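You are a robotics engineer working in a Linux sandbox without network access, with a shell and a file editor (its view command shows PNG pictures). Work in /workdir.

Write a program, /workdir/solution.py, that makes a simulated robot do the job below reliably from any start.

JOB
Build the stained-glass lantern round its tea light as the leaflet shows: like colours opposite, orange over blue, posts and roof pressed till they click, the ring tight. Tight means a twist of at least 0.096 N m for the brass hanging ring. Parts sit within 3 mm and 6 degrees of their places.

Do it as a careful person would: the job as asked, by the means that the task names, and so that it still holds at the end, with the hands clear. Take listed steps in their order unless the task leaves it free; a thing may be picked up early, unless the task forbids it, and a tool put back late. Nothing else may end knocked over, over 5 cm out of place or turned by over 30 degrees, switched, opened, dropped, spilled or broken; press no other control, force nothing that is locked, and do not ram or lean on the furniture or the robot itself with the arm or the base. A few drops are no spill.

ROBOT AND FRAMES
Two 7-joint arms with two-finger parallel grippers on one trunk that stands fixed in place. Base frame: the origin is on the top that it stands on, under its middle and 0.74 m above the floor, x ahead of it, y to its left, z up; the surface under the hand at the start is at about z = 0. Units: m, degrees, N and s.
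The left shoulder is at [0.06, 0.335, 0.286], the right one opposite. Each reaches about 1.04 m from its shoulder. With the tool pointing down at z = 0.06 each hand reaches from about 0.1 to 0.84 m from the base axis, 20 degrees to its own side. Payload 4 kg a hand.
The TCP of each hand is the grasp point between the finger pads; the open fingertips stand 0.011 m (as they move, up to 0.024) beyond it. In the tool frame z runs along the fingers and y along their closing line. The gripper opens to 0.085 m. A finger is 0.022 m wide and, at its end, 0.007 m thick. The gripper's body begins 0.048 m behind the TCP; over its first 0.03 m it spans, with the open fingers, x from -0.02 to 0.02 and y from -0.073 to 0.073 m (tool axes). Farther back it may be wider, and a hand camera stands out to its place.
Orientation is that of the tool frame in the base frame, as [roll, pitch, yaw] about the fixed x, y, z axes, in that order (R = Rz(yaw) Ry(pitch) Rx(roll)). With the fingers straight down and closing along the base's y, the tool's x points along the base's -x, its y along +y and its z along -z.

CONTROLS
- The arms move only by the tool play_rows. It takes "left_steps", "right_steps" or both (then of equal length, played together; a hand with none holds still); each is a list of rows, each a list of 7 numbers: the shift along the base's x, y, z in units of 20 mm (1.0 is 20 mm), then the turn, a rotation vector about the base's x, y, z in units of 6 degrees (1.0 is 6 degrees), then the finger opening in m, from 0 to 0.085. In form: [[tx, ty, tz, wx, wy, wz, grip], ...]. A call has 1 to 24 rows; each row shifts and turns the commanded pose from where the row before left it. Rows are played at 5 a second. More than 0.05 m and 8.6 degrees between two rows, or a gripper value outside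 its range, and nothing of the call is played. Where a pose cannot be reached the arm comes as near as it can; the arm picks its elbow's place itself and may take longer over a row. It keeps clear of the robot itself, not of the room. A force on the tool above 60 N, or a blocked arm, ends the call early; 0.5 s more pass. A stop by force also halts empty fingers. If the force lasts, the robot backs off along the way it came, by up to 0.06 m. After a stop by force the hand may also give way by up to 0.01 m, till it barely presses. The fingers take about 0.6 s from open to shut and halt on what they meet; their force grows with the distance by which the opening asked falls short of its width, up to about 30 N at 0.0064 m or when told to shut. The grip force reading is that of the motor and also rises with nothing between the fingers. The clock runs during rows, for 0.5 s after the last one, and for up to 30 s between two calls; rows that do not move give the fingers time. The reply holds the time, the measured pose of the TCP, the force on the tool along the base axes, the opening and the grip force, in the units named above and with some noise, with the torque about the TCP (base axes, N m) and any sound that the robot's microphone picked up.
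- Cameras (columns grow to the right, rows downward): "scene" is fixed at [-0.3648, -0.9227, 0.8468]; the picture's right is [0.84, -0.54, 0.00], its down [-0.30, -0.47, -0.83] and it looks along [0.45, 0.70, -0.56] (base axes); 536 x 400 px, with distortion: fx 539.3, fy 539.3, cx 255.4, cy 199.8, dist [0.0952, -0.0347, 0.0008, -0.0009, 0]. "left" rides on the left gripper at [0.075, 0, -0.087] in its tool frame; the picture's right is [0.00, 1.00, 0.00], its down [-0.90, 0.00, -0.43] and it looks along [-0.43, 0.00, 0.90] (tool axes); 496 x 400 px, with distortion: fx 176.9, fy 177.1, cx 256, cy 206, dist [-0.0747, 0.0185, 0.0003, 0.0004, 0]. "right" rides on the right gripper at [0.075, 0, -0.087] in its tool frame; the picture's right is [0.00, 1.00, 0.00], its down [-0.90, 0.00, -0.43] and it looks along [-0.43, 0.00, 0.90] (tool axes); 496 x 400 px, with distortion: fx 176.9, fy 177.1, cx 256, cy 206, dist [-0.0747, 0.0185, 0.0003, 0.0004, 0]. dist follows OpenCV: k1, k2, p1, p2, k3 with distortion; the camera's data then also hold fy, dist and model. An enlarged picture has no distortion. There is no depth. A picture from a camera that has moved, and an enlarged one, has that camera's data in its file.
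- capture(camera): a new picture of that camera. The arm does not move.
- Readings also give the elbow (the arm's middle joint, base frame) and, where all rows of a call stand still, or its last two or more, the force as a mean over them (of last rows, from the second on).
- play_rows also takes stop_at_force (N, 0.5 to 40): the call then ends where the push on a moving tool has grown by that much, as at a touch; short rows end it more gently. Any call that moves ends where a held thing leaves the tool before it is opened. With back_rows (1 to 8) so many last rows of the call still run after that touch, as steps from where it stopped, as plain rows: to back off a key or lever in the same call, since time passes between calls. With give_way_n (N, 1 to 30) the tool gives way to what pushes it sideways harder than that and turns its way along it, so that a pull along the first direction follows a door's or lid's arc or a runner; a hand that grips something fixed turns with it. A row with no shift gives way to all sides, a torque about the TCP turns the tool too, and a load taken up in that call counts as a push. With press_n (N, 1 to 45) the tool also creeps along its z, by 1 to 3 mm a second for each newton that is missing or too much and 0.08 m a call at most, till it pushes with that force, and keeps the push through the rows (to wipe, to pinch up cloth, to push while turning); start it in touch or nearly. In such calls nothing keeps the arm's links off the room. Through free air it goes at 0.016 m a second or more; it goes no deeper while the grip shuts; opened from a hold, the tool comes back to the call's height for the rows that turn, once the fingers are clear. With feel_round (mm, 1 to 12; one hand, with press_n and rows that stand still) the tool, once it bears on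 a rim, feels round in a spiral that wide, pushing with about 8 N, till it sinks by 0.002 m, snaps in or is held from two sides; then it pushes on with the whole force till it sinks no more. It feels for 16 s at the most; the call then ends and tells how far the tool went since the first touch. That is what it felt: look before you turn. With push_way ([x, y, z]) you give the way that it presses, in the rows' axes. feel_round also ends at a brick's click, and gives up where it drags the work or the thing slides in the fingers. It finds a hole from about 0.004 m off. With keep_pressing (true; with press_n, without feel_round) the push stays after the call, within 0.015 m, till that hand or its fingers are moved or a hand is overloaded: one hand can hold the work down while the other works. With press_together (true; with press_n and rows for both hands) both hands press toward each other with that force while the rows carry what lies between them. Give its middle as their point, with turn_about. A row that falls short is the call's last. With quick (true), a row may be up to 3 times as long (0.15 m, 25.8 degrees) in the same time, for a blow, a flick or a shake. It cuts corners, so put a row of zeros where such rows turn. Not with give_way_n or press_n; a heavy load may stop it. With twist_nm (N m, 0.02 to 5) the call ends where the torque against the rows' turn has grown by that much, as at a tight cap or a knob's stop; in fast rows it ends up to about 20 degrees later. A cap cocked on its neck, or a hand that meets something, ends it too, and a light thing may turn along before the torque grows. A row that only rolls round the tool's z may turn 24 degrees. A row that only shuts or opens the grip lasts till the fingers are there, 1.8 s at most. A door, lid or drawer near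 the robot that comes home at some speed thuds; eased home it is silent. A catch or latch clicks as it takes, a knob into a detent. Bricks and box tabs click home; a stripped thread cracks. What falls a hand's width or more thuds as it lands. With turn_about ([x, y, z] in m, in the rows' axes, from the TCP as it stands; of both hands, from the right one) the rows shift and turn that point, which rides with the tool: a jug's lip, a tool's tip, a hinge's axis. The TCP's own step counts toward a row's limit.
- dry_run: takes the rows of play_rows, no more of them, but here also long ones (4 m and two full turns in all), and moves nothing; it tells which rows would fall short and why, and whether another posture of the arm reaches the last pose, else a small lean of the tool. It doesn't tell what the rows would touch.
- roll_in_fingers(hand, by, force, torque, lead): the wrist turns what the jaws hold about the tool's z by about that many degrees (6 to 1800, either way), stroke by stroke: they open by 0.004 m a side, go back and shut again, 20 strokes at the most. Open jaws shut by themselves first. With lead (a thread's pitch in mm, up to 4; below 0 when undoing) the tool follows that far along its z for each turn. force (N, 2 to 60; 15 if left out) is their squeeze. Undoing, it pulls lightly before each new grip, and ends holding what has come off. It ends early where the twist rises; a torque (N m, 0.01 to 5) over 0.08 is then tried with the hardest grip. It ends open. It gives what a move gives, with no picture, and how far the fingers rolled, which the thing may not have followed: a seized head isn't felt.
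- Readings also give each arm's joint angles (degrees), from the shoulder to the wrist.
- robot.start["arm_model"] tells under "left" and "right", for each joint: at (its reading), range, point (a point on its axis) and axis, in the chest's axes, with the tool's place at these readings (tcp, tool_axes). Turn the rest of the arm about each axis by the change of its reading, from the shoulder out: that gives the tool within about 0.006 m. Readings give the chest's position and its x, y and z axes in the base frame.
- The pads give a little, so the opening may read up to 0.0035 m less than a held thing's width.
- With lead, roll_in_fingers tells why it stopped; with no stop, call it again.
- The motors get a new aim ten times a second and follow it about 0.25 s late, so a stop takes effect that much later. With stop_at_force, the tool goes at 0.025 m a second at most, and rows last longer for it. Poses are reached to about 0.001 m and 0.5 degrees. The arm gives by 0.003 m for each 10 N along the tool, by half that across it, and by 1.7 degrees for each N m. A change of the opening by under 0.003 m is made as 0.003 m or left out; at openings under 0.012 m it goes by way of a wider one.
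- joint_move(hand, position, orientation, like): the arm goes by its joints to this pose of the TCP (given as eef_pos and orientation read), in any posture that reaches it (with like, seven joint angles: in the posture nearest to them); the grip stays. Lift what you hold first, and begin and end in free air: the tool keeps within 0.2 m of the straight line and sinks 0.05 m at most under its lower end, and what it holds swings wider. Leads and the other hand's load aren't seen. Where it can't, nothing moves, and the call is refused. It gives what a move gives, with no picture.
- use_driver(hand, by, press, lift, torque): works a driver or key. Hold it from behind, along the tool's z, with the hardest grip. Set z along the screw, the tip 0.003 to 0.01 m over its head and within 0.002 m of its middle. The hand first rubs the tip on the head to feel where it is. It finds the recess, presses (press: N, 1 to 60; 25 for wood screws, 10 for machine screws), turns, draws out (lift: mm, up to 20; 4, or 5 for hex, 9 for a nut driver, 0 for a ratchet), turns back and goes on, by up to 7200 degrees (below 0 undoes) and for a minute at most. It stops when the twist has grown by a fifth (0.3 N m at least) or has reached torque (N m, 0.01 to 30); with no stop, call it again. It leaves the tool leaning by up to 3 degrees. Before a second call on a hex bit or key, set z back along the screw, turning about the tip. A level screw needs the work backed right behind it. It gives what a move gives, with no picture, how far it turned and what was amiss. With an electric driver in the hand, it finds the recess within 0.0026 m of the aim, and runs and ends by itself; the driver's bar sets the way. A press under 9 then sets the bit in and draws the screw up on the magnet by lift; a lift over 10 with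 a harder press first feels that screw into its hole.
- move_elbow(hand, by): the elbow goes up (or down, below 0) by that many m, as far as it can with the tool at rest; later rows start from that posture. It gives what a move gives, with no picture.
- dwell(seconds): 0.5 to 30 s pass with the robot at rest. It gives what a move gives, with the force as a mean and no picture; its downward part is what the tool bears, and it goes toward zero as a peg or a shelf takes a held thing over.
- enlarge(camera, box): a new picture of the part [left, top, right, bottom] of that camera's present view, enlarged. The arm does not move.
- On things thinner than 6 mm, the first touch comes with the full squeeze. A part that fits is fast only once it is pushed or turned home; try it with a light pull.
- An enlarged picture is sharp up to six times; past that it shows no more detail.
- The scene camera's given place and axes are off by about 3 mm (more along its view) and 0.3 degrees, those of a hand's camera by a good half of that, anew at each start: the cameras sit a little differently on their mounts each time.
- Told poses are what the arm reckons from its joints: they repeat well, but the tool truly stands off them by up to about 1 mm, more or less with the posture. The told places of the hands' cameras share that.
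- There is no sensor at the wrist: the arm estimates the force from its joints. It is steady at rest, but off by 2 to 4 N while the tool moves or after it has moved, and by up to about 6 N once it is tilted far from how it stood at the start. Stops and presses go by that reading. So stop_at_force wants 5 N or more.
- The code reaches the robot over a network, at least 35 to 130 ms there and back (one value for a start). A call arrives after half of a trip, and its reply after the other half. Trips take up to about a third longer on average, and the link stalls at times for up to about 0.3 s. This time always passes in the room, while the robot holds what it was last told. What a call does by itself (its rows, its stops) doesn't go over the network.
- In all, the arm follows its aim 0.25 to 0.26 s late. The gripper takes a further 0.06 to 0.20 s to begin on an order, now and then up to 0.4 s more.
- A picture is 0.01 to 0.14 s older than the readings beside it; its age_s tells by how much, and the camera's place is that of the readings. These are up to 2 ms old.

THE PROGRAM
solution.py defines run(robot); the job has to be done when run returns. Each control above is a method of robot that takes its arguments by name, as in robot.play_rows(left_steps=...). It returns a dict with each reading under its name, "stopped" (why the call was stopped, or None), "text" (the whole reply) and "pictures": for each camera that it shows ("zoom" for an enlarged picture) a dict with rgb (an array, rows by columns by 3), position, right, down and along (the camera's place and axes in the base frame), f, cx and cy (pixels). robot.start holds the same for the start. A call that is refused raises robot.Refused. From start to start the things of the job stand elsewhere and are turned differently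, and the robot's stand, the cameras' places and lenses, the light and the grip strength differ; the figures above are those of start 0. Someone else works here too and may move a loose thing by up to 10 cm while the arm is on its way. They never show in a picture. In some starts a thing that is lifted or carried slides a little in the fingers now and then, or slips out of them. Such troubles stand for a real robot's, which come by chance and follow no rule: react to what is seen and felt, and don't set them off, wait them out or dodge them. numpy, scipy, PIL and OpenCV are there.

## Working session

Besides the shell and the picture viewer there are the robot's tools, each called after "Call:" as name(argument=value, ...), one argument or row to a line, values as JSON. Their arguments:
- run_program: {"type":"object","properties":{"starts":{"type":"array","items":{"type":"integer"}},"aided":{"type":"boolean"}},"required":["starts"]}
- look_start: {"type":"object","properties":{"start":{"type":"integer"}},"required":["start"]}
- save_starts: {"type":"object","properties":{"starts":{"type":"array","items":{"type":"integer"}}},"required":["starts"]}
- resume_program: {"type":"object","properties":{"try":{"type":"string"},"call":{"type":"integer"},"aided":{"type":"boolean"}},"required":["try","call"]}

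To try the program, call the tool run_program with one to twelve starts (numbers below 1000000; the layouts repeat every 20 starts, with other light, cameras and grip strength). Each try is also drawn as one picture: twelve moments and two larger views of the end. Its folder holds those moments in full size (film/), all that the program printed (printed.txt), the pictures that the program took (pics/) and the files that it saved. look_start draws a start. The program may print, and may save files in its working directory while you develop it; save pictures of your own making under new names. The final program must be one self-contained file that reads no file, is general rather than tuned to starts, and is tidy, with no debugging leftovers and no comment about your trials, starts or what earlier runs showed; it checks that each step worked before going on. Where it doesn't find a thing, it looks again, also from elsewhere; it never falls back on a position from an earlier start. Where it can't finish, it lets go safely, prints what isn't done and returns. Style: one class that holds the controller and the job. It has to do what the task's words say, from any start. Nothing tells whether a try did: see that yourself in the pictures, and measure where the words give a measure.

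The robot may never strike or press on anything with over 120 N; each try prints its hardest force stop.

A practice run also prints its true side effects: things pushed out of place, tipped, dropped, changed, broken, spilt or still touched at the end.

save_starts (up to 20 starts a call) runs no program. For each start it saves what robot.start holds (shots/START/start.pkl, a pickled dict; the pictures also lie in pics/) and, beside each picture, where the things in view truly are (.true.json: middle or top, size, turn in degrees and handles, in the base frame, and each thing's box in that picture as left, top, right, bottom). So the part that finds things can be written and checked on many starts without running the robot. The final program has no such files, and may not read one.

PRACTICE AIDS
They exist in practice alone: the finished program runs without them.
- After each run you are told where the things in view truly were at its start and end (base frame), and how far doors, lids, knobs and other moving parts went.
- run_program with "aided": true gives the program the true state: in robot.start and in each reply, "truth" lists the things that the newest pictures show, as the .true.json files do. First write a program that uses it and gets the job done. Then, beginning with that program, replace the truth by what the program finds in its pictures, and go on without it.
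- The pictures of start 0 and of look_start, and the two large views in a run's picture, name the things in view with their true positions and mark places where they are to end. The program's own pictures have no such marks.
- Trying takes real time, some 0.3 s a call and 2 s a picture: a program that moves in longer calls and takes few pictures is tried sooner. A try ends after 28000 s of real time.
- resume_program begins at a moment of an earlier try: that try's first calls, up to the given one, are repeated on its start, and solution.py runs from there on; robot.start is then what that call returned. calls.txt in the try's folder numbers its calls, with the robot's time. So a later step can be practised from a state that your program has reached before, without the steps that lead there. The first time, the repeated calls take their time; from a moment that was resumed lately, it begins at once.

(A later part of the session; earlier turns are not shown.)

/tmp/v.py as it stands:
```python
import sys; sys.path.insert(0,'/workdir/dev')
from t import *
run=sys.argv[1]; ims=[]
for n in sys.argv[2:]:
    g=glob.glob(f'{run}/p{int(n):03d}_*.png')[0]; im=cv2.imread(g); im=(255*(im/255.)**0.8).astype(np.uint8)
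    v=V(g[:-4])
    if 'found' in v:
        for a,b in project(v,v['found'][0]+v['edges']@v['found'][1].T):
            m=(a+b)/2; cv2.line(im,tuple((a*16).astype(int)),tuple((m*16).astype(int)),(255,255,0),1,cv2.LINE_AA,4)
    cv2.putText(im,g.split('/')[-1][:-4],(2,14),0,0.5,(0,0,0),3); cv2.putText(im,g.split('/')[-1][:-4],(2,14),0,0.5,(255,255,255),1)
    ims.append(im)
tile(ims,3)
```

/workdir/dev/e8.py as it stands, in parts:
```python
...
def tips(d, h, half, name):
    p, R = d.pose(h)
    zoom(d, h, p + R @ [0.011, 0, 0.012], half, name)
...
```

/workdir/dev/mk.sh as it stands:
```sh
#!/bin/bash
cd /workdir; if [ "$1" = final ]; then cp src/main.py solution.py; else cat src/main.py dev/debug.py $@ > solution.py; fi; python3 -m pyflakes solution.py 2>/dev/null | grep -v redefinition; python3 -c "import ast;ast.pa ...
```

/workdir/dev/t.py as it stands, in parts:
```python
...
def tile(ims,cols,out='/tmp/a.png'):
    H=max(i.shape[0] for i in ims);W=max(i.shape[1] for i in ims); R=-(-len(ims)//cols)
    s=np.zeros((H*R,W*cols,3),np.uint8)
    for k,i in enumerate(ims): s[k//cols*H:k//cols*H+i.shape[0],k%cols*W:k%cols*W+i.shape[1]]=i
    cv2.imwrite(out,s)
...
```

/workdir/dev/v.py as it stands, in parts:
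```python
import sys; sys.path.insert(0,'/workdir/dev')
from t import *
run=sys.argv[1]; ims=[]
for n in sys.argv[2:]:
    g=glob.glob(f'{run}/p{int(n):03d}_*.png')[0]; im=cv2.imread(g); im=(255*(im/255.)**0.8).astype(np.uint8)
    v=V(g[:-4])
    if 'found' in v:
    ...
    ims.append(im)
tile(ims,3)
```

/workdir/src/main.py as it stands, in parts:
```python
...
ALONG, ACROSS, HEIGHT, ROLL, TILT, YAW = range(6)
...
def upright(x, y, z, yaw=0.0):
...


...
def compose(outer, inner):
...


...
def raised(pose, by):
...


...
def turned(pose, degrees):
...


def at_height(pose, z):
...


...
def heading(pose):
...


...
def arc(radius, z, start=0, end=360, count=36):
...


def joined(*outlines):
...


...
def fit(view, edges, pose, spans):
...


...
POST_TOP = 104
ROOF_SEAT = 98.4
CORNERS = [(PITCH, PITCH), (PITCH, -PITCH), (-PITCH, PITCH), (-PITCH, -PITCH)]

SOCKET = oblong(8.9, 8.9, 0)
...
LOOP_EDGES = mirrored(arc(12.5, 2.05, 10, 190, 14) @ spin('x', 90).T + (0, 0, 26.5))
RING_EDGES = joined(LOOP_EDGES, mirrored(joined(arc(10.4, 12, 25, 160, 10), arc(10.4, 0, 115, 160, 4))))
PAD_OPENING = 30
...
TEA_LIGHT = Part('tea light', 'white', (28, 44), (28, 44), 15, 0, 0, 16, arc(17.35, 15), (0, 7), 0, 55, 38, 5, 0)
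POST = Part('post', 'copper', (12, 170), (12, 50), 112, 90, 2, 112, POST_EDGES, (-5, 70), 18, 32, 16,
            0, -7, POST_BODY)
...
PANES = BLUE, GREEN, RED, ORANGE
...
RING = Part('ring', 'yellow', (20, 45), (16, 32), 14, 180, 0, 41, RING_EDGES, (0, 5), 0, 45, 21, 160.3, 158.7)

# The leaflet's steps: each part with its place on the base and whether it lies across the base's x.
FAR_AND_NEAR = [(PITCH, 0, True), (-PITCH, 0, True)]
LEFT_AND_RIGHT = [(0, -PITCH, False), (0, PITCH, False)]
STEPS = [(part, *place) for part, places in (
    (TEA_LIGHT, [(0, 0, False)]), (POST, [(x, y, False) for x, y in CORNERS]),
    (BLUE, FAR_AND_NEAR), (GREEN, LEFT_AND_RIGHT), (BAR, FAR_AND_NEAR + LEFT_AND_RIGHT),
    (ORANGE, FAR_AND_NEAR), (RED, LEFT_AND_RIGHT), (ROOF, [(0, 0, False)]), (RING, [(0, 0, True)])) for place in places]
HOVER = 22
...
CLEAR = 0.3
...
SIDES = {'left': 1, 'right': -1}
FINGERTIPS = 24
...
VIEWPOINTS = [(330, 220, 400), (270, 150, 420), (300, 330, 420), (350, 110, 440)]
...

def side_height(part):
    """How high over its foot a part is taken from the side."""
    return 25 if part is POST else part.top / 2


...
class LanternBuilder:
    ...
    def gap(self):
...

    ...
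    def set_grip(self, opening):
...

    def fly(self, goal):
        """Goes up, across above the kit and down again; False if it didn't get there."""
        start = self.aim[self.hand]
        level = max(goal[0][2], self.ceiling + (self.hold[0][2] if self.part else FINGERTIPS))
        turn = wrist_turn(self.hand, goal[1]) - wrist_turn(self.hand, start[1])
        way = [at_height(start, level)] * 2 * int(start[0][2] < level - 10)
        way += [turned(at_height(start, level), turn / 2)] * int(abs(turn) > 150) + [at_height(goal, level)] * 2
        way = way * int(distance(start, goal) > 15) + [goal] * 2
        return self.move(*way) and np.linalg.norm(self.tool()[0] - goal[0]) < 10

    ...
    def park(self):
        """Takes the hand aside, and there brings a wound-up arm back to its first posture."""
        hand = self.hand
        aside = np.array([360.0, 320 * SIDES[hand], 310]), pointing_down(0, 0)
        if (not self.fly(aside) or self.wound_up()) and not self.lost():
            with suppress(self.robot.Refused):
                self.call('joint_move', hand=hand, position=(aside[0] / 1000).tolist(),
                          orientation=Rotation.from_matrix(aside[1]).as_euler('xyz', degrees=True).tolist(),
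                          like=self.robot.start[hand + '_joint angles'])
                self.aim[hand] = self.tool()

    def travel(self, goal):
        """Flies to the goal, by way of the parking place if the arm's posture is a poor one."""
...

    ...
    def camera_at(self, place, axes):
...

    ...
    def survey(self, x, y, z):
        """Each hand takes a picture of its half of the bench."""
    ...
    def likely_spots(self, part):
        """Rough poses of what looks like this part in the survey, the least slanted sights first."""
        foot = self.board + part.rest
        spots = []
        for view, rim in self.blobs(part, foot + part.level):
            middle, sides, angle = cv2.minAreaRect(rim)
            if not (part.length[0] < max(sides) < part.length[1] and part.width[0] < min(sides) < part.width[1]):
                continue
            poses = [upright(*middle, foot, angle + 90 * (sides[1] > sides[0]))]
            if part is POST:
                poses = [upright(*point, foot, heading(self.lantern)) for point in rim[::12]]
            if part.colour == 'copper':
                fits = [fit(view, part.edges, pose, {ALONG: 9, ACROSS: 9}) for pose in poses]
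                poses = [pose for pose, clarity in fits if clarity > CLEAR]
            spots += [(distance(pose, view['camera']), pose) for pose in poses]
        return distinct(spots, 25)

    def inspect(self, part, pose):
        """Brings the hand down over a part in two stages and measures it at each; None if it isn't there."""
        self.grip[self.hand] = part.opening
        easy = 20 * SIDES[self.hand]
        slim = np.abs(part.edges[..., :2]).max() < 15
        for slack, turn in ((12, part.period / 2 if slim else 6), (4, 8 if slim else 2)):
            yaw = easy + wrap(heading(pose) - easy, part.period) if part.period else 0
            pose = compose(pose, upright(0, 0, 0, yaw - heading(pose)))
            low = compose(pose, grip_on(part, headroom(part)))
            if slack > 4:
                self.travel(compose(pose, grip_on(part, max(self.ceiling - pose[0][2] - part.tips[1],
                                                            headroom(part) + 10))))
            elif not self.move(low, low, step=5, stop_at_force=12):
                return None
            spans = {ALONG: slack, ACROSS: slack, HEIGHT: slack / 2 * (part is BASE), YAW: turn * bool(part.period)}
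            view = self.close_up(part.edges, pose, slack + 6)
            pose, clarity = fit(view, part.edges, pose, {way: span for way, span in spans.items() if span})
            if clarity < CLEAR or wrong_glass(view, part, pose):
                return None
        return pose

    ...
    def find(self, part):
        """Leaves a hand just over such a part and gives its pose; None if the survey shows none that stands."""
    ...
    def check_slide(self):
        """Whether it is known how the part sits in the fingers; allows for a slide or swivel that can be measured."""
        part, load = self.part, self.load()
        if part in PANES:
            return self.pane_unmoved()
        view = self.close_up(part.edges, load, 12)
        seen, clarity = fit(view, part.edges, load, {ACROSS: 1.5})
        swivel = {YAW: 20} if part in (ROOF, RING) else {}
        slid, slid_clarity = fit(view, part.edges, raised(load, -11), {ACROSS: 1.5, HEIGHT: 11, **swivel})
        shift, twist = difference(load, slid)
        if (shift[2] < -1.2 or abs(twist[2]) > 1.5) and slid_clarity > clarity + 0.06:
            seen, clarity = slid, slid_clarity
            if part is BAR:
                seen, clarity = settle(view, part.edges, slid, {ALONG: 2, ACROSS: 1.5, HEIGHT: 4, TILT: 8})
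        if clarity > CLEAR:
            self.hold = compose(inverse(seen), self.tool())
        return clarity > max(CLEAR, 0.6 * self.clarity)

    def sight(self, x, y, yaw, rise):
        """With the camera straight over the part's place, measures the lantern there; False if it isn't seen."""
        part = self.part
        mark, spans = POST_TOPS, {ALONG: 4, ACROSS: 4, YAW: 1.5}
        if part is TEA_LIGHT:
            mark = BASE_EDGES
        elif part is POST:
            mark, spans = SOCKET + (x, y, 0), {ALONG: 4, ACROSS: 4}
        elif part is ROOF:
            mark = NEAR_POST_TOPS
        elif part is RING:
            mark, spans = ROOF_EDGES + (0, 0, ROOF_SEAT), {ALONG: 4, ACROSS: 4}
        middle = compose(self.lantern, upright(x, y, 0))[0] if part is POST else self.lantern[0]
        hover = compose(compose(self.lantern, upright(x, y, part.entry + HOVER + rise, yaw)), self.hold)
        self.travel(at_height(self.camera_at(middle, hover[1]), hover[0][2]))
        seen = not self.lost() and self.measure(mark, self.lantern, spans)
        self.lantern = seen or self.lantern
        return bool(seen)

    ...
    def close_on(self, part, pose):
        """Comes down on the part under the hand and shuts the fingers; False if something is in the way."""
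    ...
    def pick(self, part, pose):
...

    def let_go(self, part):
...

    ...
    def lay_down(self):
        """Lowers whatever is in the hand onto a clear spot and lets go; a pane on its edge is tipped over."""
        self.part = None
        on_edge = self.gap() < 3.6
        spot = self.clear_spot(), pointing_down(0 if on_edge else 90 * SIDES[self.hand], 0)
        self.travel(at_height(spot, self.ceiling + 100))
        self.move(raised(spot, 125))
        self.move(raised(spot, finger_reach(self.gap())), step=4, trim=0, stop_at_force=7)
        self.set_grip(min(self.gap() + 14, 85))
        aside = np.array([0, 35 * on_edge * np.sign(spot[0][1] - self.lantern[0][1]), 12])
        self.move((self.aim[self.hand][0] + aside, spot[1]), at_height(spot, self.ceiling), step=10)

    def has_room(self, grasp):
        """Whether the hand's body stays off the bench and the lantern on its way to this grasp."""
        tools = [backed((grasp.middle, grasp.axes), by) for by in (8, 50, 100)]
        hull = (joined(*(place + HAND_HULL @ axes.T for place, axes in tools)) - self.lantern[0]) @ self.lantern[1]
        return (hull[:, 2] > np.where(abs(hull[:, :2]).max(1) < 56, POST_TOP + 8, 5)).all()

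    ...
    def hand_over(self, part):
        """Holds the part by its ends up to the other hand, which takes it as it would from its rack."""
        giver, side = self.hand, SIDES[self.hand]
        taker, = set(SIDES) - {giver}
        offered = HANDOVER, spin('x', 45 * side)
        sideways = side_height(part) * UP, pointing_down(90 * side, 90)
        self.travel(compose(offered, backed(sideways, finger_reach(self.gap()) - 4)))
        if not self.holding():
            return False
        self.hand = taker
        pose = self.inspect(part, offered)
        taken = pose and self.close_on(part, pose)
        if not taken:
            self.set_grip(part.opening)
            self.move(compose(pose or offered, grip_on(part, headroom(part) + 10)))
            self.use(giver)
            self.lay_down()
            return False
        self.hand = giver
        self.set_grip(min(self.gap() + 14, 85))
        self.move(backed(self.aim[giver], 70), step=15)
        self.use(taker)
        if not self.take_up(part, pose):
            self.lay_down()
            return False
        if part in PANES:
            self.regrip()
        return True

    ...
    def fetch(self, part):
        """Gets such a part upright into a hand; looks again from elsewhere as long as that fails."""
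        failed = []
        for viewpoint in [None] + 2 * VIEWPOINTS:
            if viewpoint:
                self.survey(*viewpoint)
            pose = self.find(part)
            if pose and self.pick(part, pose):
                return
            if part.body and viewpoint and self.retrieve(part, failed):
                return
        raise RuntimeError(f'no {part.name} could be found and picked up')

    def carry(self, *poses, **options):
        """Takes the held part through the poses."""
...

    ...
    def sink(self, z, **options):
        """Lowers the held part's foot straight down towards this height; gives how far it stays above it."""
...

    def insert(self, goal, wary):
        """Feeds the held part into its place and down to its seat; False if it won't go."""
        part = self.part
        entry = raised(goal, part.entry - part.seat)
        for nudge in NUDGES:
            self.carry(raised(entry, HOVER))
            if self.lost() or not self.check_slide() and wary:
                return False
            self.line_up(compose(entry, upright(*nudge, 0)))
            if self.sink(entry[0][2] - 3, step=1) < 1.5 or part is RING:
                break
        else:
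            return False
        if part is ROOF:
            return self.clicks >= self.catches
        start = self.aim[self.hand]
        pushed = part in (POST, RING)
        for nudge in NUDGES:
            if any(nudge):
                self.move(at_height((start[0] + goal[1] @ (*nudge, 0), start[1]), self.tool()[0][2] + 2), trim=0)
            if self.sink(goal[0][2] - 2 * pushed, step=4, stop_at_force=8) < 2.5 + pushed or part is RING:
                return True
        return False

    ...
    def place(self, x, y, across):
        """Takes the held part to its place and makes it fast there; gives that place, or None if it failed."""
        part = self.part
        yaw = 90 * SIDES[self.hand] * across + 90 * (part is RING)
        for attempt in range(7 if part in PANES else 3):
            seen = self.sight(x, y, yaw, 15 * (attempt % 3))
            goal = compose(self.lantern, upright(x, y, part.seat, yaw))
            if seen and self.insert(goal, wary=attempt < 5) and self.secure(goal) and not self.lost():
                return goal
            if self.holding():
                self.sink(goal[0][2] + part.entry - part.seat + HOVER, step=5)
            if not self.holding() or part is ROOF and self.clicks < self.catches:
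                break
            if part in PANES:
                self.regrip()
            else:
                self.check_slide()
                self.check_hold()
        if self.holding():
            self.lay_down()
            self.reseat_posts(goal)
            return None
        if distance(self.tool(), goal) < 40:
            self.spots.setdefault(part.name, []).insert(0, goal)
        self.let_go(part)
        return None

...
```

```bash
cd /workdir; grep -E 'R (match|grab|hand_over|lay_down|retrieve|clear_spot)|!!|^==' runs/024_start18/log.txt | grep -v "heard=.*snap.* stopped=None" | cut -c1-230 | head -40; ls runs/024_start18 | grep match
```

```text
== step 0 tea light (0, 0, False) call 34 t 53.2
  !! #38 step 0 inspect -> None
  !! #40 step 0 inspect -> None
== step 1 post (42, 42, False) call 71 t 103.1
== step 2 post (42, -42, False) call 104 t 143.3
  !! #115 t159.6 step 2 mount_part/place/sight/travel heard=None clicks=1 stopped=stopped in row 4 (right hand): the held thing left the tool; the commanded pose is now the measured one
  !! #115 step 2 sight -> False
== step 3 post (-42, 42, False) call 148 t 197.5
  !! #150 step 3 inspect -> None
  R match042 q 1.48 at [ 184.71 -422.28   23.1 ] tilt 91 yaw 176 | truth grooved lantern post [0.185, -0.422, 0.023] yaw -179.0 tilt 90
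  R grab -> True: cost 1.7 right at [ 184.71 -422.28   23.1 ] z [ 0.03  0.5  -0.87] y [ 1.   -0.07  0.  ] x [0.06 0.86 0.5 ] w 16 proper False
  R clear_spot [326.  100.   14.7]
  R lay_down -> None #175 t 256.6
  !! #175 step 3 retrieve -> False
  R retrieve -> False #175 t 256.6
  !! #186 step 3 inspect -> None
  R match048 q 1.56 at [325.62  91.78  21.64] tilt 89 yaw 14 | truth grooved lantern post [0.326, 0.092, 0.023] yaw 109.0 tilt 90
  R grab -> True: cost -0.6 left at [325.73 122.57  20.87] z [-0.   -0.02 -1.  ] y [-1.  0. -0.] x [-0.   -1.    0.02] w 16 proper True
  R hand_over -> True #214 t 337.7
  R retrieve -> True #214 t 337.7
== step 4 post (-42, -42, False) call 235 t 356.2
  R match059 q 1.48 at [ 216.46 -491.93   21.85] tilt 105 yaw -6 | truth short red pane [0.213, -0.3, 0.035] yaw 0.0 tilt 0
  R grab -> None: cost 0.5 right at [ 216.46 -491.93   21.85] z [ 0.03  0.26 -0.97] y [ 0.99 -0.12 -0.  ] x [0.11 0.96 0.26] w 16 proper False
  R grab -> True: cost 0.6 right at [ 219.88 -462.45   30.06] z [ 0.03  0.26 -0.97] y [ 0.99 -0.12 -0.  ] x [0.11 0.96 0.26] w 16 proper False
  R clear_spot [326.  110.   14.7]
  R lay_down -> None #264 t 419.4
  !! #264 step 4 retrieve -> False
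  R retrieve -> False #264 t 419.4
  !! #275 step 4 inspect -> None
  R match065 q 1.56 at [326.97  83.79  22.36] tilt 91 yaw 180 | truth tall blue pane [0.213, 0.065, 0.045] yaw 0.0 tilt 0
  R grab -> True: cost -0.7 left at [327.17 114.58  22.91] z [ 0.    0.02 -1.  ] y [-1.    0.01  0.  ] x [-0.01 -1.   -0.02] w 16 proper True
  R hand_over -> True #303 t 499.8
  R retrieve -> True #303 t 499.8
  !! #323 step 4 insert -> False
  !! #348 step 4 insert -> False
  !! #369 step 4 insert -> False
  R clear_spot [326.  170.   14.7]
  R lay_down -> None #377 t 572.1
  !! #384 step 4 inspect -> None
  R match086 q 1.58 at [326.27 206.43  22.25] tilt 91 yaw 180 | truth tall green pane [0.213, 0.2, 0.045] yaw 0.0 tilt 0
match042.png
match048.png
match059.png
match065.png
match086.png
match108.png
```

```bash
cd /workdir; python3 -c "
import cv2,numpy as np
ims=[cv2.imread(f'runs/024_start18/match{n}.png') for n in ('048','065','086')]
cv2.imwrite('/tmp/a.png',np.vstack(ims))"; ls runs/024_start18 | grep -E 'p0(4[6-9]|5[0-3]|6[3-9]|7[0-1])_.*png'
```

```text
p046_03_find_fallen.png
p047_03_find_fallen.png
p048_03_find_fallen.png
p049_03_inspect.png
p050_03_inspect.png
p051_03_check_hold.png
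p052_03_sight.png
p053_03_check_slide.png
p063_04_find_fallen.png
p064_04_find_fallen.png
p065_04_find_fallen.png
p066_04_inspect.png
p067_04_inspect.png
p068_04_check_hold.png
p069_04_sight.png
p070_04_check_slide.png
p071_04_check_slide.png
```

View /tmp/a.png

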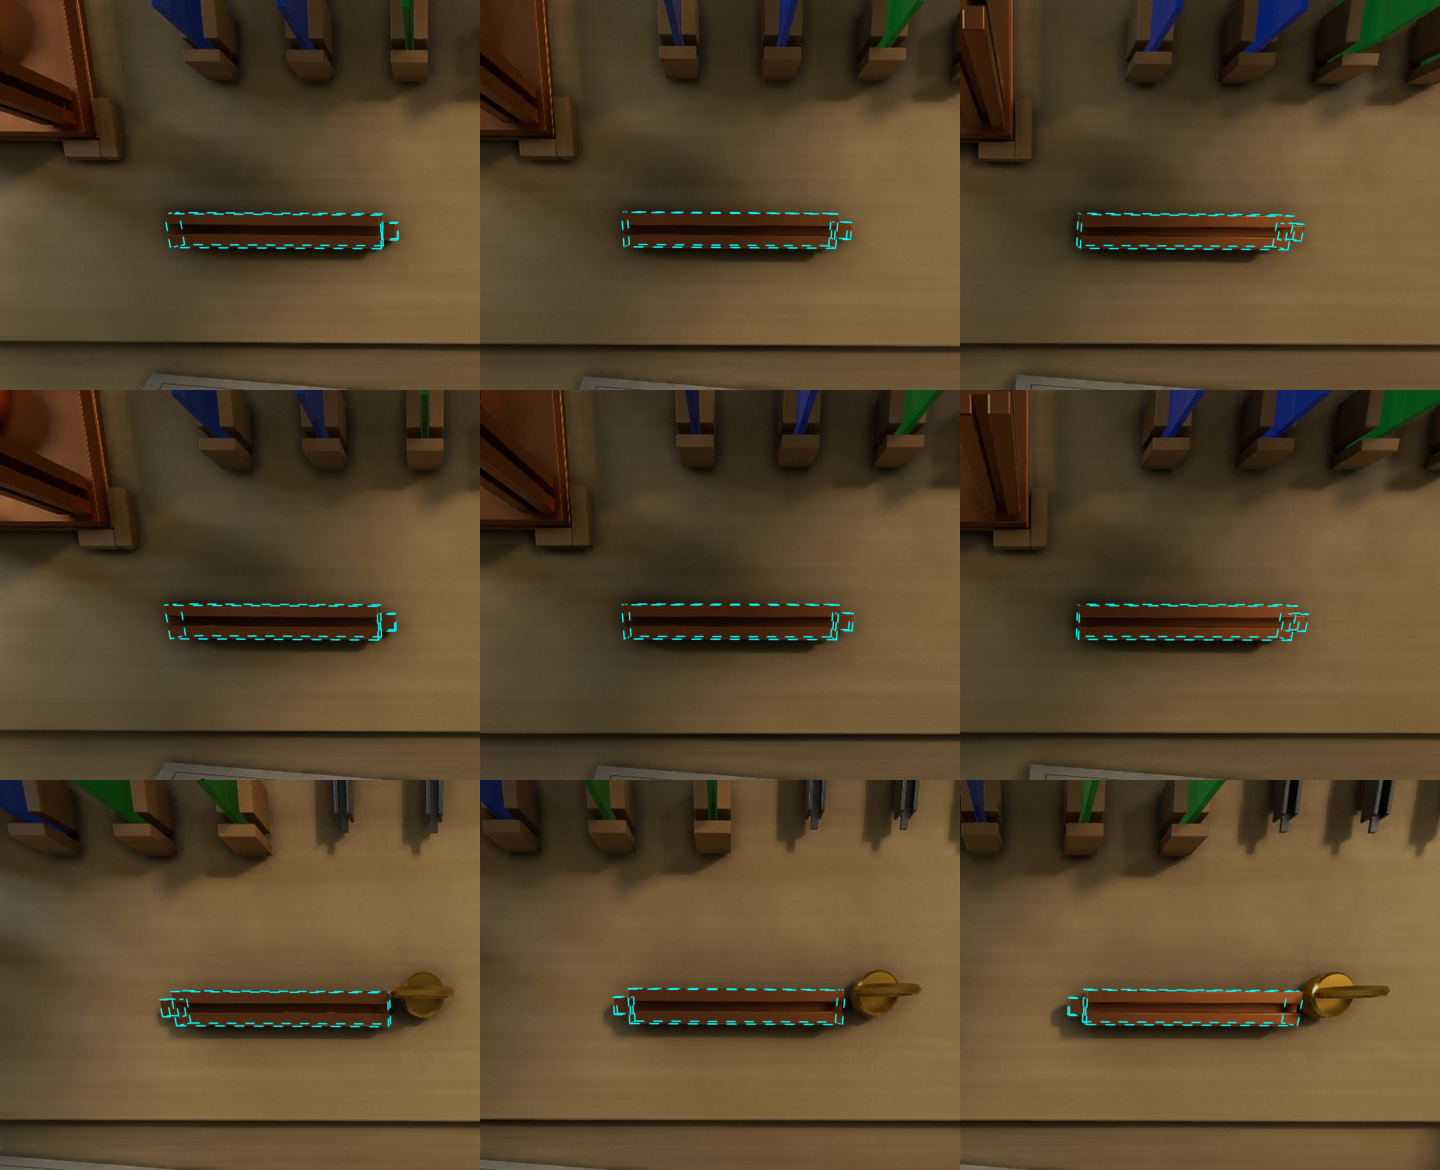

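```bash
cd /workdir; python3 - <<'E'
import cv2,glob,numpy as np,sys
sys.path.insert(0,'dev')
from t import tile
ims=[]
for n in (47,64,85):
    g=glob.glob(f'runs/024_start18/p{n:03d}_*.png')[0]; im=cv2.imread(g); im=(255*(im/255.)**0.6).astype(np.uint8)
    ims.append(cv2.resize(im[150:290,110:400],(496,240),interpolation=cv2.INTER_CUBIC))
for n in (49,50,51,66,67,68):
    g=glob.glob(f'runs/024_start18/p{n:03d}_*.png')[0]; im=cv2.imread(g); im=(255*(im/255.)**0.6).astype(np.uint8); ims.append(im)
tile(ims,3)
E
grep -E 'M p0(49|5[0-3]|6[6-9]|7[0-3])' runs/024_start18/log.txt | cut -c1-160; awk '/M p069/{f=1} f' runs/024_start18/log.txt | grep -E '^    #|  S ' | head -24 | cut -c1-170
```

```text
  M p049_03_inspect q=0.34 at [330.28   1.56 221.56] yaw -0.2 change [ 0.28  2.21  0.    0.    0.   -0.32]
  M p050_03_inspect q=0.35 at [330.46   1.53 221.53] yaw -0.4 change [ 0.18 -0.05  0.   -0.    0.   -0.2 ]
  M p051_03_check_hold q=0.63 at [330.06   1.8  221.8 ] yaw -0.3 change [-0.4  -0.01  0.    0.    0.    0.  ]
  M p052_03_sight q=0.51 at [229.65 -50.15  28.7 ] yaw -0.3 change [-0.01 -0.51  0.    0.    0.    0.  ]
  M p053_03_check_slide q=0.63 at [187.25  -8.36  51.3 ] yaw -0.3 change [ 0.   -0.07  0.    0.    0.    0.  ]
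  M p053_03_check_slide q=0.65 at [187.24  -8.37  51.16] yaw -0.3 change [ 0.   -0.08 10.87  0.    0.    0.  ]
  M p066_04_inspect q=0.35 at [330.66   3.94 223.94] yaw -0.0 change [ 0.66  5.57  0.    0.   -0.   -0.07]
  M p067_04_inspect q=0.33 at [330.71   4.12 224.12] yaw -0.1 change [ 0.05  0.26 -0.   -0.    0.   -0.1 ]
  M p068_04_check_hold q=0.50 at [330.19   4.34 224.34] yaw -0.1 change [-0.52  0.24  0.    0.    0.    0.  ]
  M p069_04_sight q=0.66 at [229.43 -50.14  28.7 ] yaw -0.3 change [-0.22  0.01  0.    0.    0.    0.  ]
  M p070_04_check_slide q=0.51 at [188.05 -92.06  50.  ] yaw -0.1 change [-0.   -0.05 -0.    0.    0.    0.  ]
  M p070_04_check_slide q=0.54 at [188.   -92.06  49.53] yaw -0.1 change [ 0.   -0.06 10.53  0.    0.    0.  ]
  M p071_04_check_slide q=0.54 at [186.99 -92.64  50.1 ] yaw -0.2 change [ 0.   -0.09 -0.    0.    0.    0.  ]
  M p071_04_check_slide q=0.59 at [186.95 -92.65  49.67] yaw -0.2 change [-0.   -0.11 10.57  0.    0.    0.  ]
  M p072_04_check_hold q=0.55 at [186.95 -92.62  50.1 ] yaw -0.2 change [-0.03  0.02 -0.    0.    0.    0.  ]
  M p073_04_sight q=0.62 at [229.34 -50.29  28.7 ] yaw -0.3 change [-0.09 -0.15  0.    0.    0.    0.  ]
    #306 t503.6 place/insert r n2 tcp [190.8 -92.1 142.5] foot [188.05 -92.01  50.  ] rot [-0.1  -0.29 -0.07] F[1.8, -0.4, 0.4] Tz 0.09 op 15.9 J [ -1  37 -68 122  22  53
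    #308 t504.8 place/insert/line_up r n2 tcp [190.3 -91.5 127.9] foot [186.74 -90.99  35.42] rot [ 0.19  0.21 -0.16] F[1.3, 0.3, 0.0] Tz 0.11 op 15.9 J [  1  38 -66 123 
    #309 t505.5 place/insert/line_up r n1 tcp [191.2 -91.9 125.8] foot [187.97 -91.7   33.31] rot [ 0.    0.01 -0.2 ] F[1.4, -0.2, 0.9] Tz 0.25 op 15.9 J [  1  38 -66 123
    #310 t506.3 place/insert/line_up r n1 tcp [190.7 -92.3 124.7] foot [187.79 -92.25  32.2 ] rot [-0.1  -0.19 -0.17] F[0.9, 0.7, 0.7] Tz 0.0 op 15.9 J [  1  38 -65 123  
    #311 t507.0 place/insert/line_up r n1 tcp [190.5 -92.3 123.2] foot [187.43 -92.25  30.71] rot [-0.1  -0.09 -0.17] F[0.4, -0.3, 2.2] Tz -0.01 op 15.9 J [  2  39 -65 12
    #312 t507.7 place/insert/line_up r n1 tcp [189.8 -91.8 124.2] foot [186.89 -91.75  31.7 ] rot [-0.1  -0.19 -0.17] F[0.2, -0.1, 1.0] Tz 0.03 op 15.9 J [  2  38 -65 123
    #313 t508.5 place/insert/line_up r n1 tcp [190.2 -92.1 123.1] foot [187.13 -92.05  30.61] rot [-0.1  -0.09 -0.17] F[1.2, 0.2, -0.3] Tz -0.05 op 15.9 J [  2  39 -65 12
    #314 t510.0 place/insert/sink r n5 tcp [190.1 -91.7 118.7] foot [187.19 -91.5   26.2 ] rot [-0.   -0.19 -0.2 ] F[1.8, 0.6, 1.1] Tz 0.05 op 15.9 J [  2  39 -64 124  25
  S sink left 0.5
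    #315 t511.1 place/insert/sink r n2 tcp [190.2 -91.6 116.3] foot [187.13 -91.55  23.81] rot [-0.1  -0.09 -0.17] F[0.8, -0.4, 2.6] Tz -0.04 op 15.9 J [  2  39 -64 124  
  S sink left 4.1
    #316 t511.9 place/insert r n1 tcp [191.  -92.1 118.5] foot [187.93 -91.9   26.01] rot [-0.   -0.09 -0.2 ] F[0.4, 0.6, 0.2] Tz 0.06 op 15.9 J [  2  39 -64 124  25  49 
    #317 t513.0 place/insert/sink r n2 tcp [190.9 -91.8 116.5] foot [187.83 -91.75  24.01] rot [-0.1  -0.09 -0.17] F[1.3, -0.1, 2.4] Tz 0.1 op 15.9 J [  2  39 -64 124  26
  S sink left 4.3
    #318 t513.8 place/insert r n1 tcp [189.6 -92.  118.4] foot [186.85 -91.8   25.9 ] rot [-0.   -0.29 -0.2 ] F[1.7, 0.5, 1.2] Tz 0.04 op 15.9 J [  2  39 -64 124  25  49 
    #319 t514.8 place/insert/sink r n2 tcp [190.1 -92.  116.5] foot [187.19 -91.8   24.  ] rot [-0.   -0.19 -0.2 ] F[0.4, 0.7, 2.3] Tz 0.06 op 15.9 J [  2  39 -64 124  26
  S sink left 4.3
    #320 t515.5 place/insert r n1 tcp [190.2 -91.9 118.3] foot [187.29 -91.7   25.8 ] rot [-0.   -0.19 -0.2 ] F[1.6, 0.7, 1.1] Tz 0.04 op 15.9 J [  2  39 -64 124  25  49 
    #321 t516.6 place/insert/sink r n2 tcp [190.8 -91.1 116.6] foot [187.73 -91.05  24.11] rot [-0.1  -0.09 -0.17] F[0.4, 0.4, 2.1] Tz 0.07 op 15.9 J [  2  39 -64 124  26
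  S sink left 4.4
    #322 t517.3 place/insert r n1 tcp [190.1 -92.1 118.3] foot [187.19 -91.9   25.8 ] rot [-0.   -0.19 -0.2 ] F[1.5, 0.6, 0.2] Tz -0.1 op 15.9 J [  2  39 -64 124  25  49 
    #323 t518.4 place/insert/sink r n2 tcp [190.1 -92.1 116.6] foot [187.19 -91.9   24.1 ] rot [-0.   -0.19 -0.2 ] F[1.1, 0.1, 1.9] Tz -0.01 op 15.9 J [  2  39 -64 124  2
  S sink left 4.4
    #324 t520.1 place/sink r n6 tcp [189.9 -92.6 142.6] foot [186.99 -92.55  50.1 ] rot [-0.1  -0.19 -0.17] F[0.9, -0.8, 0.4] Tz -0.09 op 15.9 J [ -1  37 -68 122  22  53 
```

View /tmp/a.png

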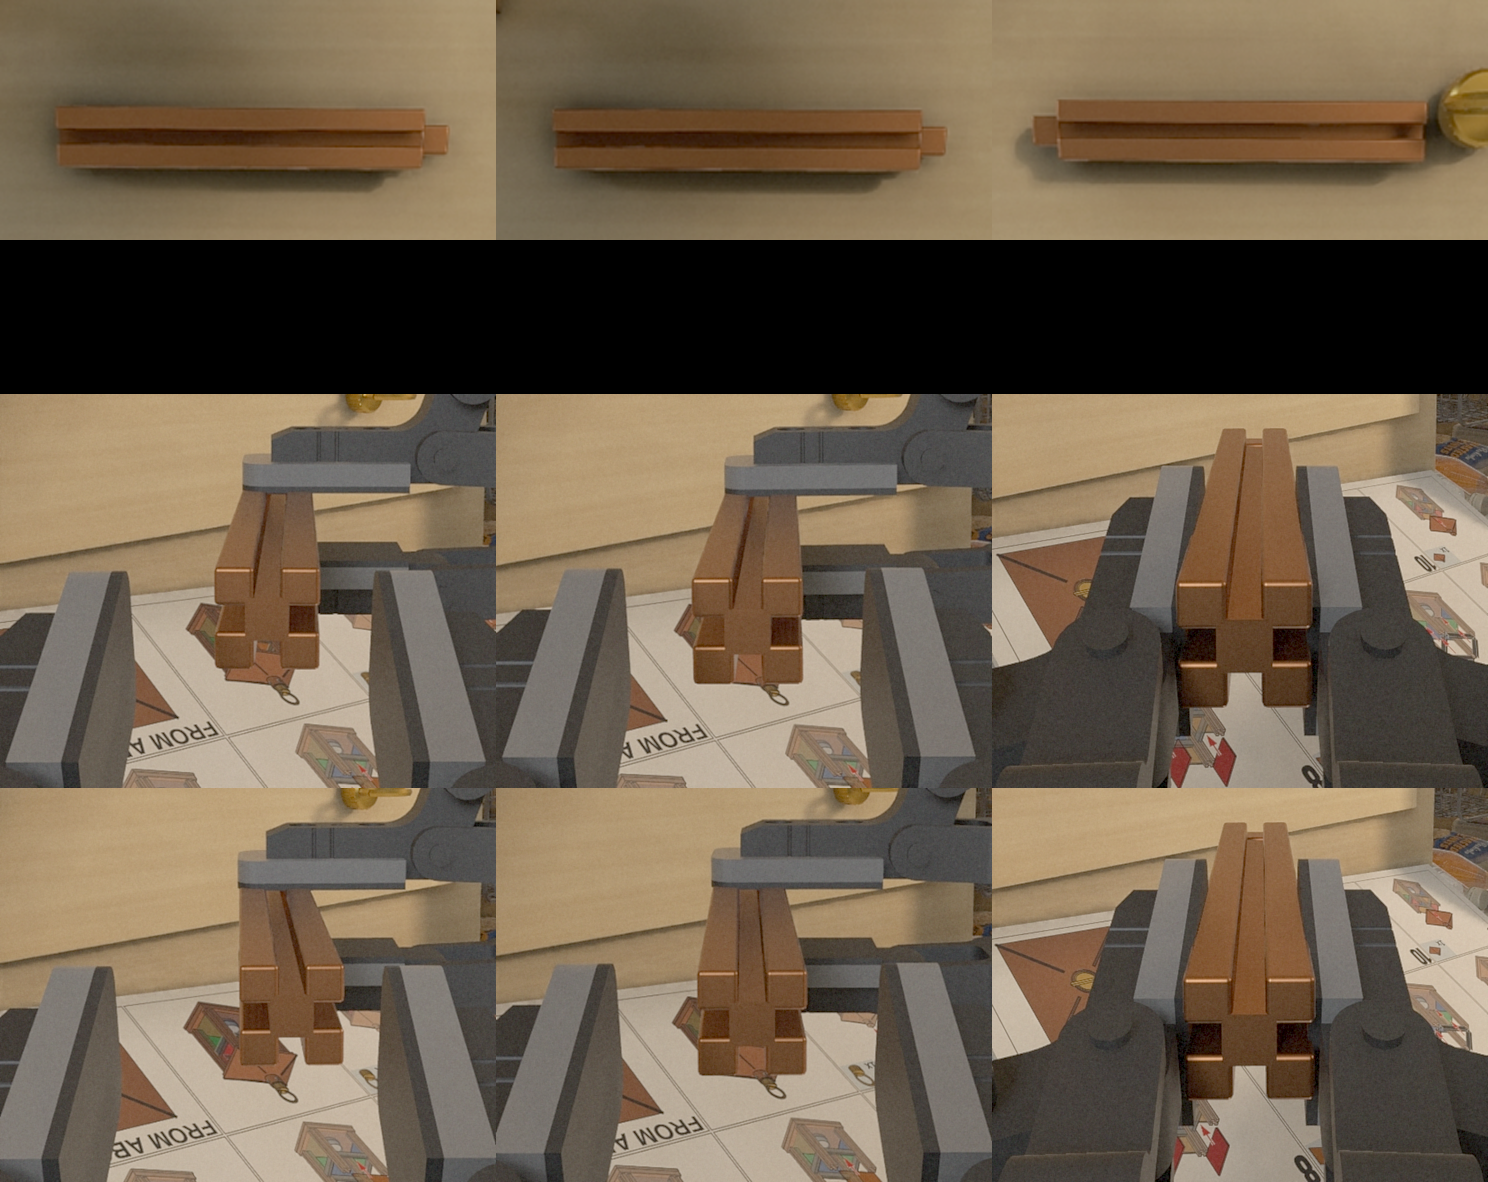

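```bash
cd /workdir; python3 dev/v.py runs/024_start18 49 50 51 66 67 68; for d in runs/024_start*; do awk '/^== step/{s=$3} /  S sink/{if(s>=1&&s<=4)printf "%s ",$NF} /^== step [2-5] /{printf "| "}' $d/log.txt | cut -c1-100; echo; done | grep .
```

```text
-0.3 2.2 | 0.5 1.9 | 0.1 2.3 | 0.2 2.3 | 
0.2 2.3 | 0.3 2.2 | 0.9 1.9 | 0.5 1.7 | 
0.1 2.4 | 0.1 2.1 | 0.3 2.0 | 0.1 2.1 | 
0.1 2.0 | 0.3 2.4 | -0.5 2.4 | 0.4 2.3 | 
0.5 2.1 | 0.3 2.3 | 0.0 1.9 | -0.4 2.4 | 
-0.2 2.1 | -0.0 2.3 | -0.7 1.8 | 0.6 2.3 | 
0.5 2.4 | 0.2 2.3 | -0.3 2.8 | 0.5 4.1 4.3 4.3 4.4 4.4 -0.6 -0.3 4.3 4.3 4.2 4.4 4.3 -0.6 0.0 4.5 4.
-0.0 3.0 | -0.6 1.7 | 0.2 2.2 | 0.2 2.0 | 
0.5 2.1 | 0.3 2.1 | 0.3 1.7 1.2 3.3 3.2 10.1 9.8 0.1 10.0 9.6 9.4 0.2 9.7 9.6 9.9 9.8 9.6 0.2 1.6 1.
0.7 2.3 | -0.3 1.8 | 0.4 2.2 -0.2 -0.4 2.1 | -0.5 2.2 | 
0.0 1.9 | -0.3 2.1 | 0.3 1.9 | 0.9 2.2 | 
-0.2 2.0 | 0.2 1.7 | 0.1 2.1 | 0.7 2.2 | 
```

View /tmp/a.png

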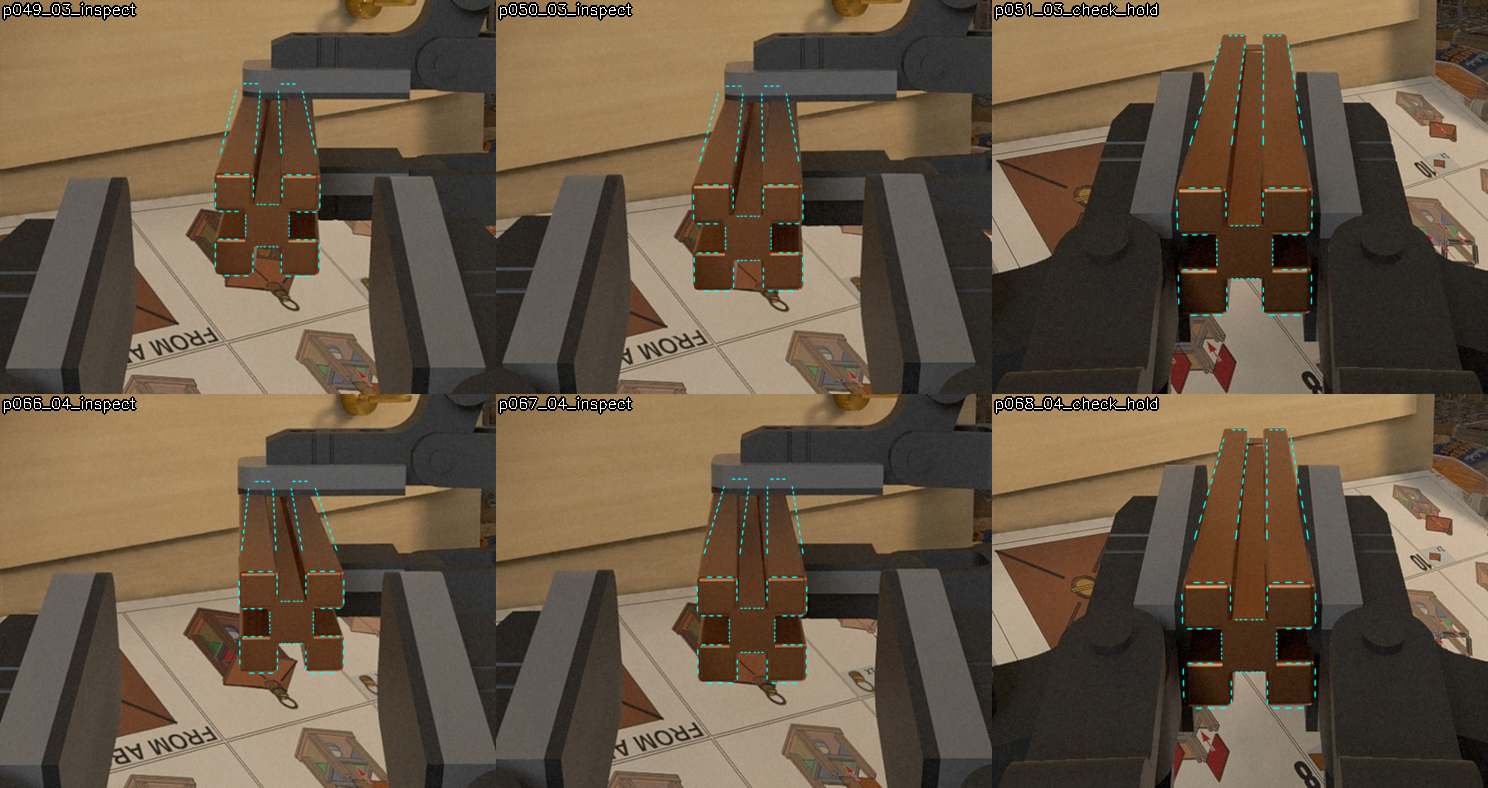

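```bash
cd /workdir; for f in runs/0{17,21,24}_*/log.txt; do grep -B1 'held thing left' $f | sed -E 's/ rot .*//; s/heard=//; s/clicks.*stopped in//; s/: the held.*//' | cut -c1-150 | sed "s|^|$(basename $(dirname $f)) |"; done; grep -A12 'step 6 sight -> False' runs/024_start16/log.txt | grep -E 'R |!!|M ' | cut -c1-200;  grep -E 'R (match|grab)' runs/024_start{16,9}/log.txt | cut -c1-220
```

```text
017_start2     #109 t138.8 place/sight/travel r n17 tcp [ 220.  -365.1  263.9] foot [ 218.42 -364.71  158.69]
017_start2   !! #109 t138.8 step 2 mount_part/place/sight/travel None  row 4 (right hand)
017_start7     #454 t561.0 place/insert/line_up r n2 tcp [189.3 -45.3 186.8] foot [188.3  -48.67 139.71]
017_start7   !! #454 t561.0 step 14 mount_part/place/insert/line_up None  row 2 (right hand)
024_start16     #238 t318.0 place/sight/travel l n20 tcp [332.   99.4 201. ] foot [332.83  99.26 148.1 ]
024_start16   !! #238 t318.0 step 6 mount_part/place/sight/travel None  row 4 (left hand)
024_start16 --
024_start16     #650 t830.3 fetch/pick/take_up l n6 tcp [320.1 279.3  66.1] foot [320.22 278.92  37.3 ]
024_start16   !! #650 t830.3 step 18 mount_part/fetch/pick/take_up None  row 6 (left hand)
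024_start18     #115 t159.6 place/sight/travel r n17 tcp [ 220.1 -365.3  251.3] foot [ 218.18 -365.56  158.58]
024_start18   !! #115 t159.6 step 2 mount_part/place/sight/travel None  row 4 (right hand)
024_start18 --
024_start18     #509 t765.9 fetch/retrieve/grab l n7 tcp [325.3  93.7  61.3]  F[1.0, -0.2, 0.7] Tz -0.17 op 6.7 J [ 27  32 -20 122  22  29  27] Ez 644
024_start18   !! #509 t765.9 step 4 mount_part/fetch/retrieve/grab None  row 7 (left hand)
024_start9     #431 t604.4 place/sight/travel r n19 tcp [ 215.1 -210.1  159.1] foot [ 212.31 -210.08  121.08]
024_start9   !! #431 t604.4 step 13 mount_part/place/sight/travel None  row 3 (right hand)
  !! #238 step 6 sight -> False
  R match060 q 1.79 at [331.31  98.61  44.63] tilt 180 yaw 179 | truth tall blue pane [0.332, 0.1, 0.045] yaw -1.0 tilt 0
  M p061_06_inspect q=0.76 at [330.99  98.92  14.4 ] yaw -0.5 change [-0.32  0.3   0.    0.    0.    0.14]
runs/024_start16/log.txt:  R match060 q 1.79 at [331.31  98.61  44.63] tilt 180 yaw 179 | truth tall blue pane [0.332, 0.1, 0.045] yaw -1.0 tilt 0
runs/024_start9/log.txt:  R match108 q 0.73 at [316.11 276.32   3.89] tilt 87 yaw 149 | truth grooved lantern post [0.272, -0.008, 0.077] yaw -90.0 tilt 0
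runs/024_start9/log.txt:  R match111 q 1.43 at [ 211.48 -210.51   34.64] tilt 1 yaw -0 | truth short orange pane [0.212, -0.21, 0.035] yaw 0.0 tilt 0
```

```bash
cd /workdir; cp src/main.py src/main_v5.py; python3 - <<'E'
s=open('src/main.py').read()
def rep(a,b,n=1):
    global s
    assert s.count(a)==n,(a,s.count(a)); s=s.replace(a,b)
rep('''def side_height(part):''','''def depth(part):
    """How far a part can slide down between the fingers before it falls."""
    return NUT_HEIGHT - part.tips[1] if part is RING else part.top - part.tips[1]


def hover(part):
    """How high over other things a part is carried, so that it clears them however far it has slid."""
    return max(HOVER, depth(part) + 3)


def side_height(part):''')
rep('''ROOF_SEAT = 98.4
''','''ROOF_SEAT = 98.4
NUT_HEIGHT = 12
''')
rep("joined(arc(10.4, 12, 25, 160, 10), arc(10.4, 0, 115, 160, 4))","joined(arc(10.4, NUT_HEIGHT, 25, 160, 10), arc(10.4, 0, 115, 160, 4))")
rep('''        level = max(goal[0][2], self.ceiling + (self.hold[0][2] if self.part else FINGERTIPS))
''','''        below = self.hold[0][2] + hover(self.part) - HOVER if self.part else FINGERTIPS
        level = max(goal[0][2], self.ceiling + below)
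''')
rep("np.array([360.0, 320 * SIDES[hand], 310])","np.array([340.0, 390 * SIDES[hand], 310])")
rep('''                poses = [upright(*point, foot, heading(self.lantern)) for point in rim[::12]]
''','''                poses = [upright(*point, foot, heading(self.lantern)) for point in rim[::12]
                         if np.linalg.norm(point - self.lantern[0][:2]) > 95]
''')
rep('''    def inspect(self, part, pose):''','''    def inspect(self, part, pose, clear=CLEAR):''')
rep('''            if clarity < CLEAR or wrong_glass''','''            if clarity < clear or wrong_glass''')
rep("pose = self.inspect(part, offered)","pose = self.inspect(part, offered, 0.7 * CLEAR)")
rep('''        slid, slid_clarity = fit(view, part.edges, raised(load, -11), {ACROSS: 1.5, HEIGHT: 11, **swivel})
''','''        slides = [fit(view, part.edges, raised(load, -by), {ACROSS: 1.5, HEIGHT: 6, **swivel})
                  for by in np.arange(5, depth(part), 10)]
        slid, slid_clarity = max(slides, key=lambda found: found[1])
''')
rep('''        hover = compose(compose(self.lantern, upright(x, y, part.entry + HOVER + rise, yaw)), self.hold)
        self.travel(at_height(self.camera_at(middle, hover[1]), hover[0][2]))
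''','''        over = compose(compose(self.lantern, upright(x, y, part.entry + hover(part) + rise, yaw)), self.hold)
        self.travel(at_height(self.camera_at(middle, over[1]), over[0][2]))
''')
rep("self.carry(raised(entry, HOVER))","self.carry(raised(entry, hover(part)))")
rep('''        pushed = part in (POST, RING)
''','''        overshoot, shortfall = {POST: (2, 6), RING: (2, np.inf)}.get(part, (0, 2.5))
''')
rep('''            if self.sink(goal[0][2] - 2 * pushed, step=4, stop_at_force=8) < 2.5 + pushed or part is RING:''',
    '''            if self.sink(goal[0][2] - overshoot, step=4, stop_at_force=8) < shortfall:''')
rep("self.sink(goal[0][2] + part.entry - part.seat + HOVER, step=5)","self.sink(goal[0][2] + part.entry - part.seat + hover(part), step=5)")
rep('''        failed = []
        for viewpoint in [None] + 2 * VIEWPOINTS:
            if viewpoint:
                self.survey(*viewpoint)
            pose = self.find(part)
            if pose and self.pick(part, pose):
                return
''','''        failed, misses = [], 0
        for viewpoint in [None] + 2 * VIEWPOINTS:
            if viewpoint:
                self.survey(*viewpoint)
            pose = self.find(part)
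            if pose and self.pick(part, turned(pose, (part is TEA_LIGHT) * SIDES[self.hand] * (0, 90, 45, -45)[misses % 4])):
                return
            misses += bool(pose)
            if pose and part is RING and misses > 1:
                self.move_by_loop(pose)
''')
rep('''    def has_room(self, grasp):''','''    def move_by_loop(self, pose):
        """Takes a ring whose nut can't be got at by its loop to a clear spot."""
        self.set_grip(LOOP.opening)
        if self.close_on(LOOP, pose):
            self.lay_down()
        else:
            self.let_go(LOOP)

    def has_room(self, grasp):''')
rep('''
# The leaflet's steps''','''LOOP = RING._replace(tips=(0, NUT_HEIGHT + 3), opening=14)

# The leaflet's steps''')
rep("on_edge = self.gap() < 3.6","on_edge = self.gap() < 3.6 and STEPS[self.done][0] in PANES")
open('src/main.py','w').write(s)
E
grep -n "HOVER" src/main.py; sed -n '/def close_on/,/def pick/p' src/main.py | head -12
```

```text
394:HOVER = 22
467:    return max(HOVER, depth(part) + 3)
597:        below = self.hold[0][2] + hover(self.part) - HOVER if self.part else FINGERTIPS
    def close_on(self, part, pose):
        """Comes down on the part under the hand and shuts the fingers; False if something is in the way."""
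        self.move(compose(pose, grip_on(part, headroom(part))))
        if not self.move(compose(pose, grip_on(part, 3)), step=5, stop_at_force=10):
            return False
        self.move(compose(pose, grip_on(part)))
        self.set_grip(0)
        return self.holding()

    def take_up(self, part, pose):
        """Notes how the gripped part sits and draws it out of its rack; False if it didn't come along."""
        offset, axes = compose(inverse(pose), self.tool())
```

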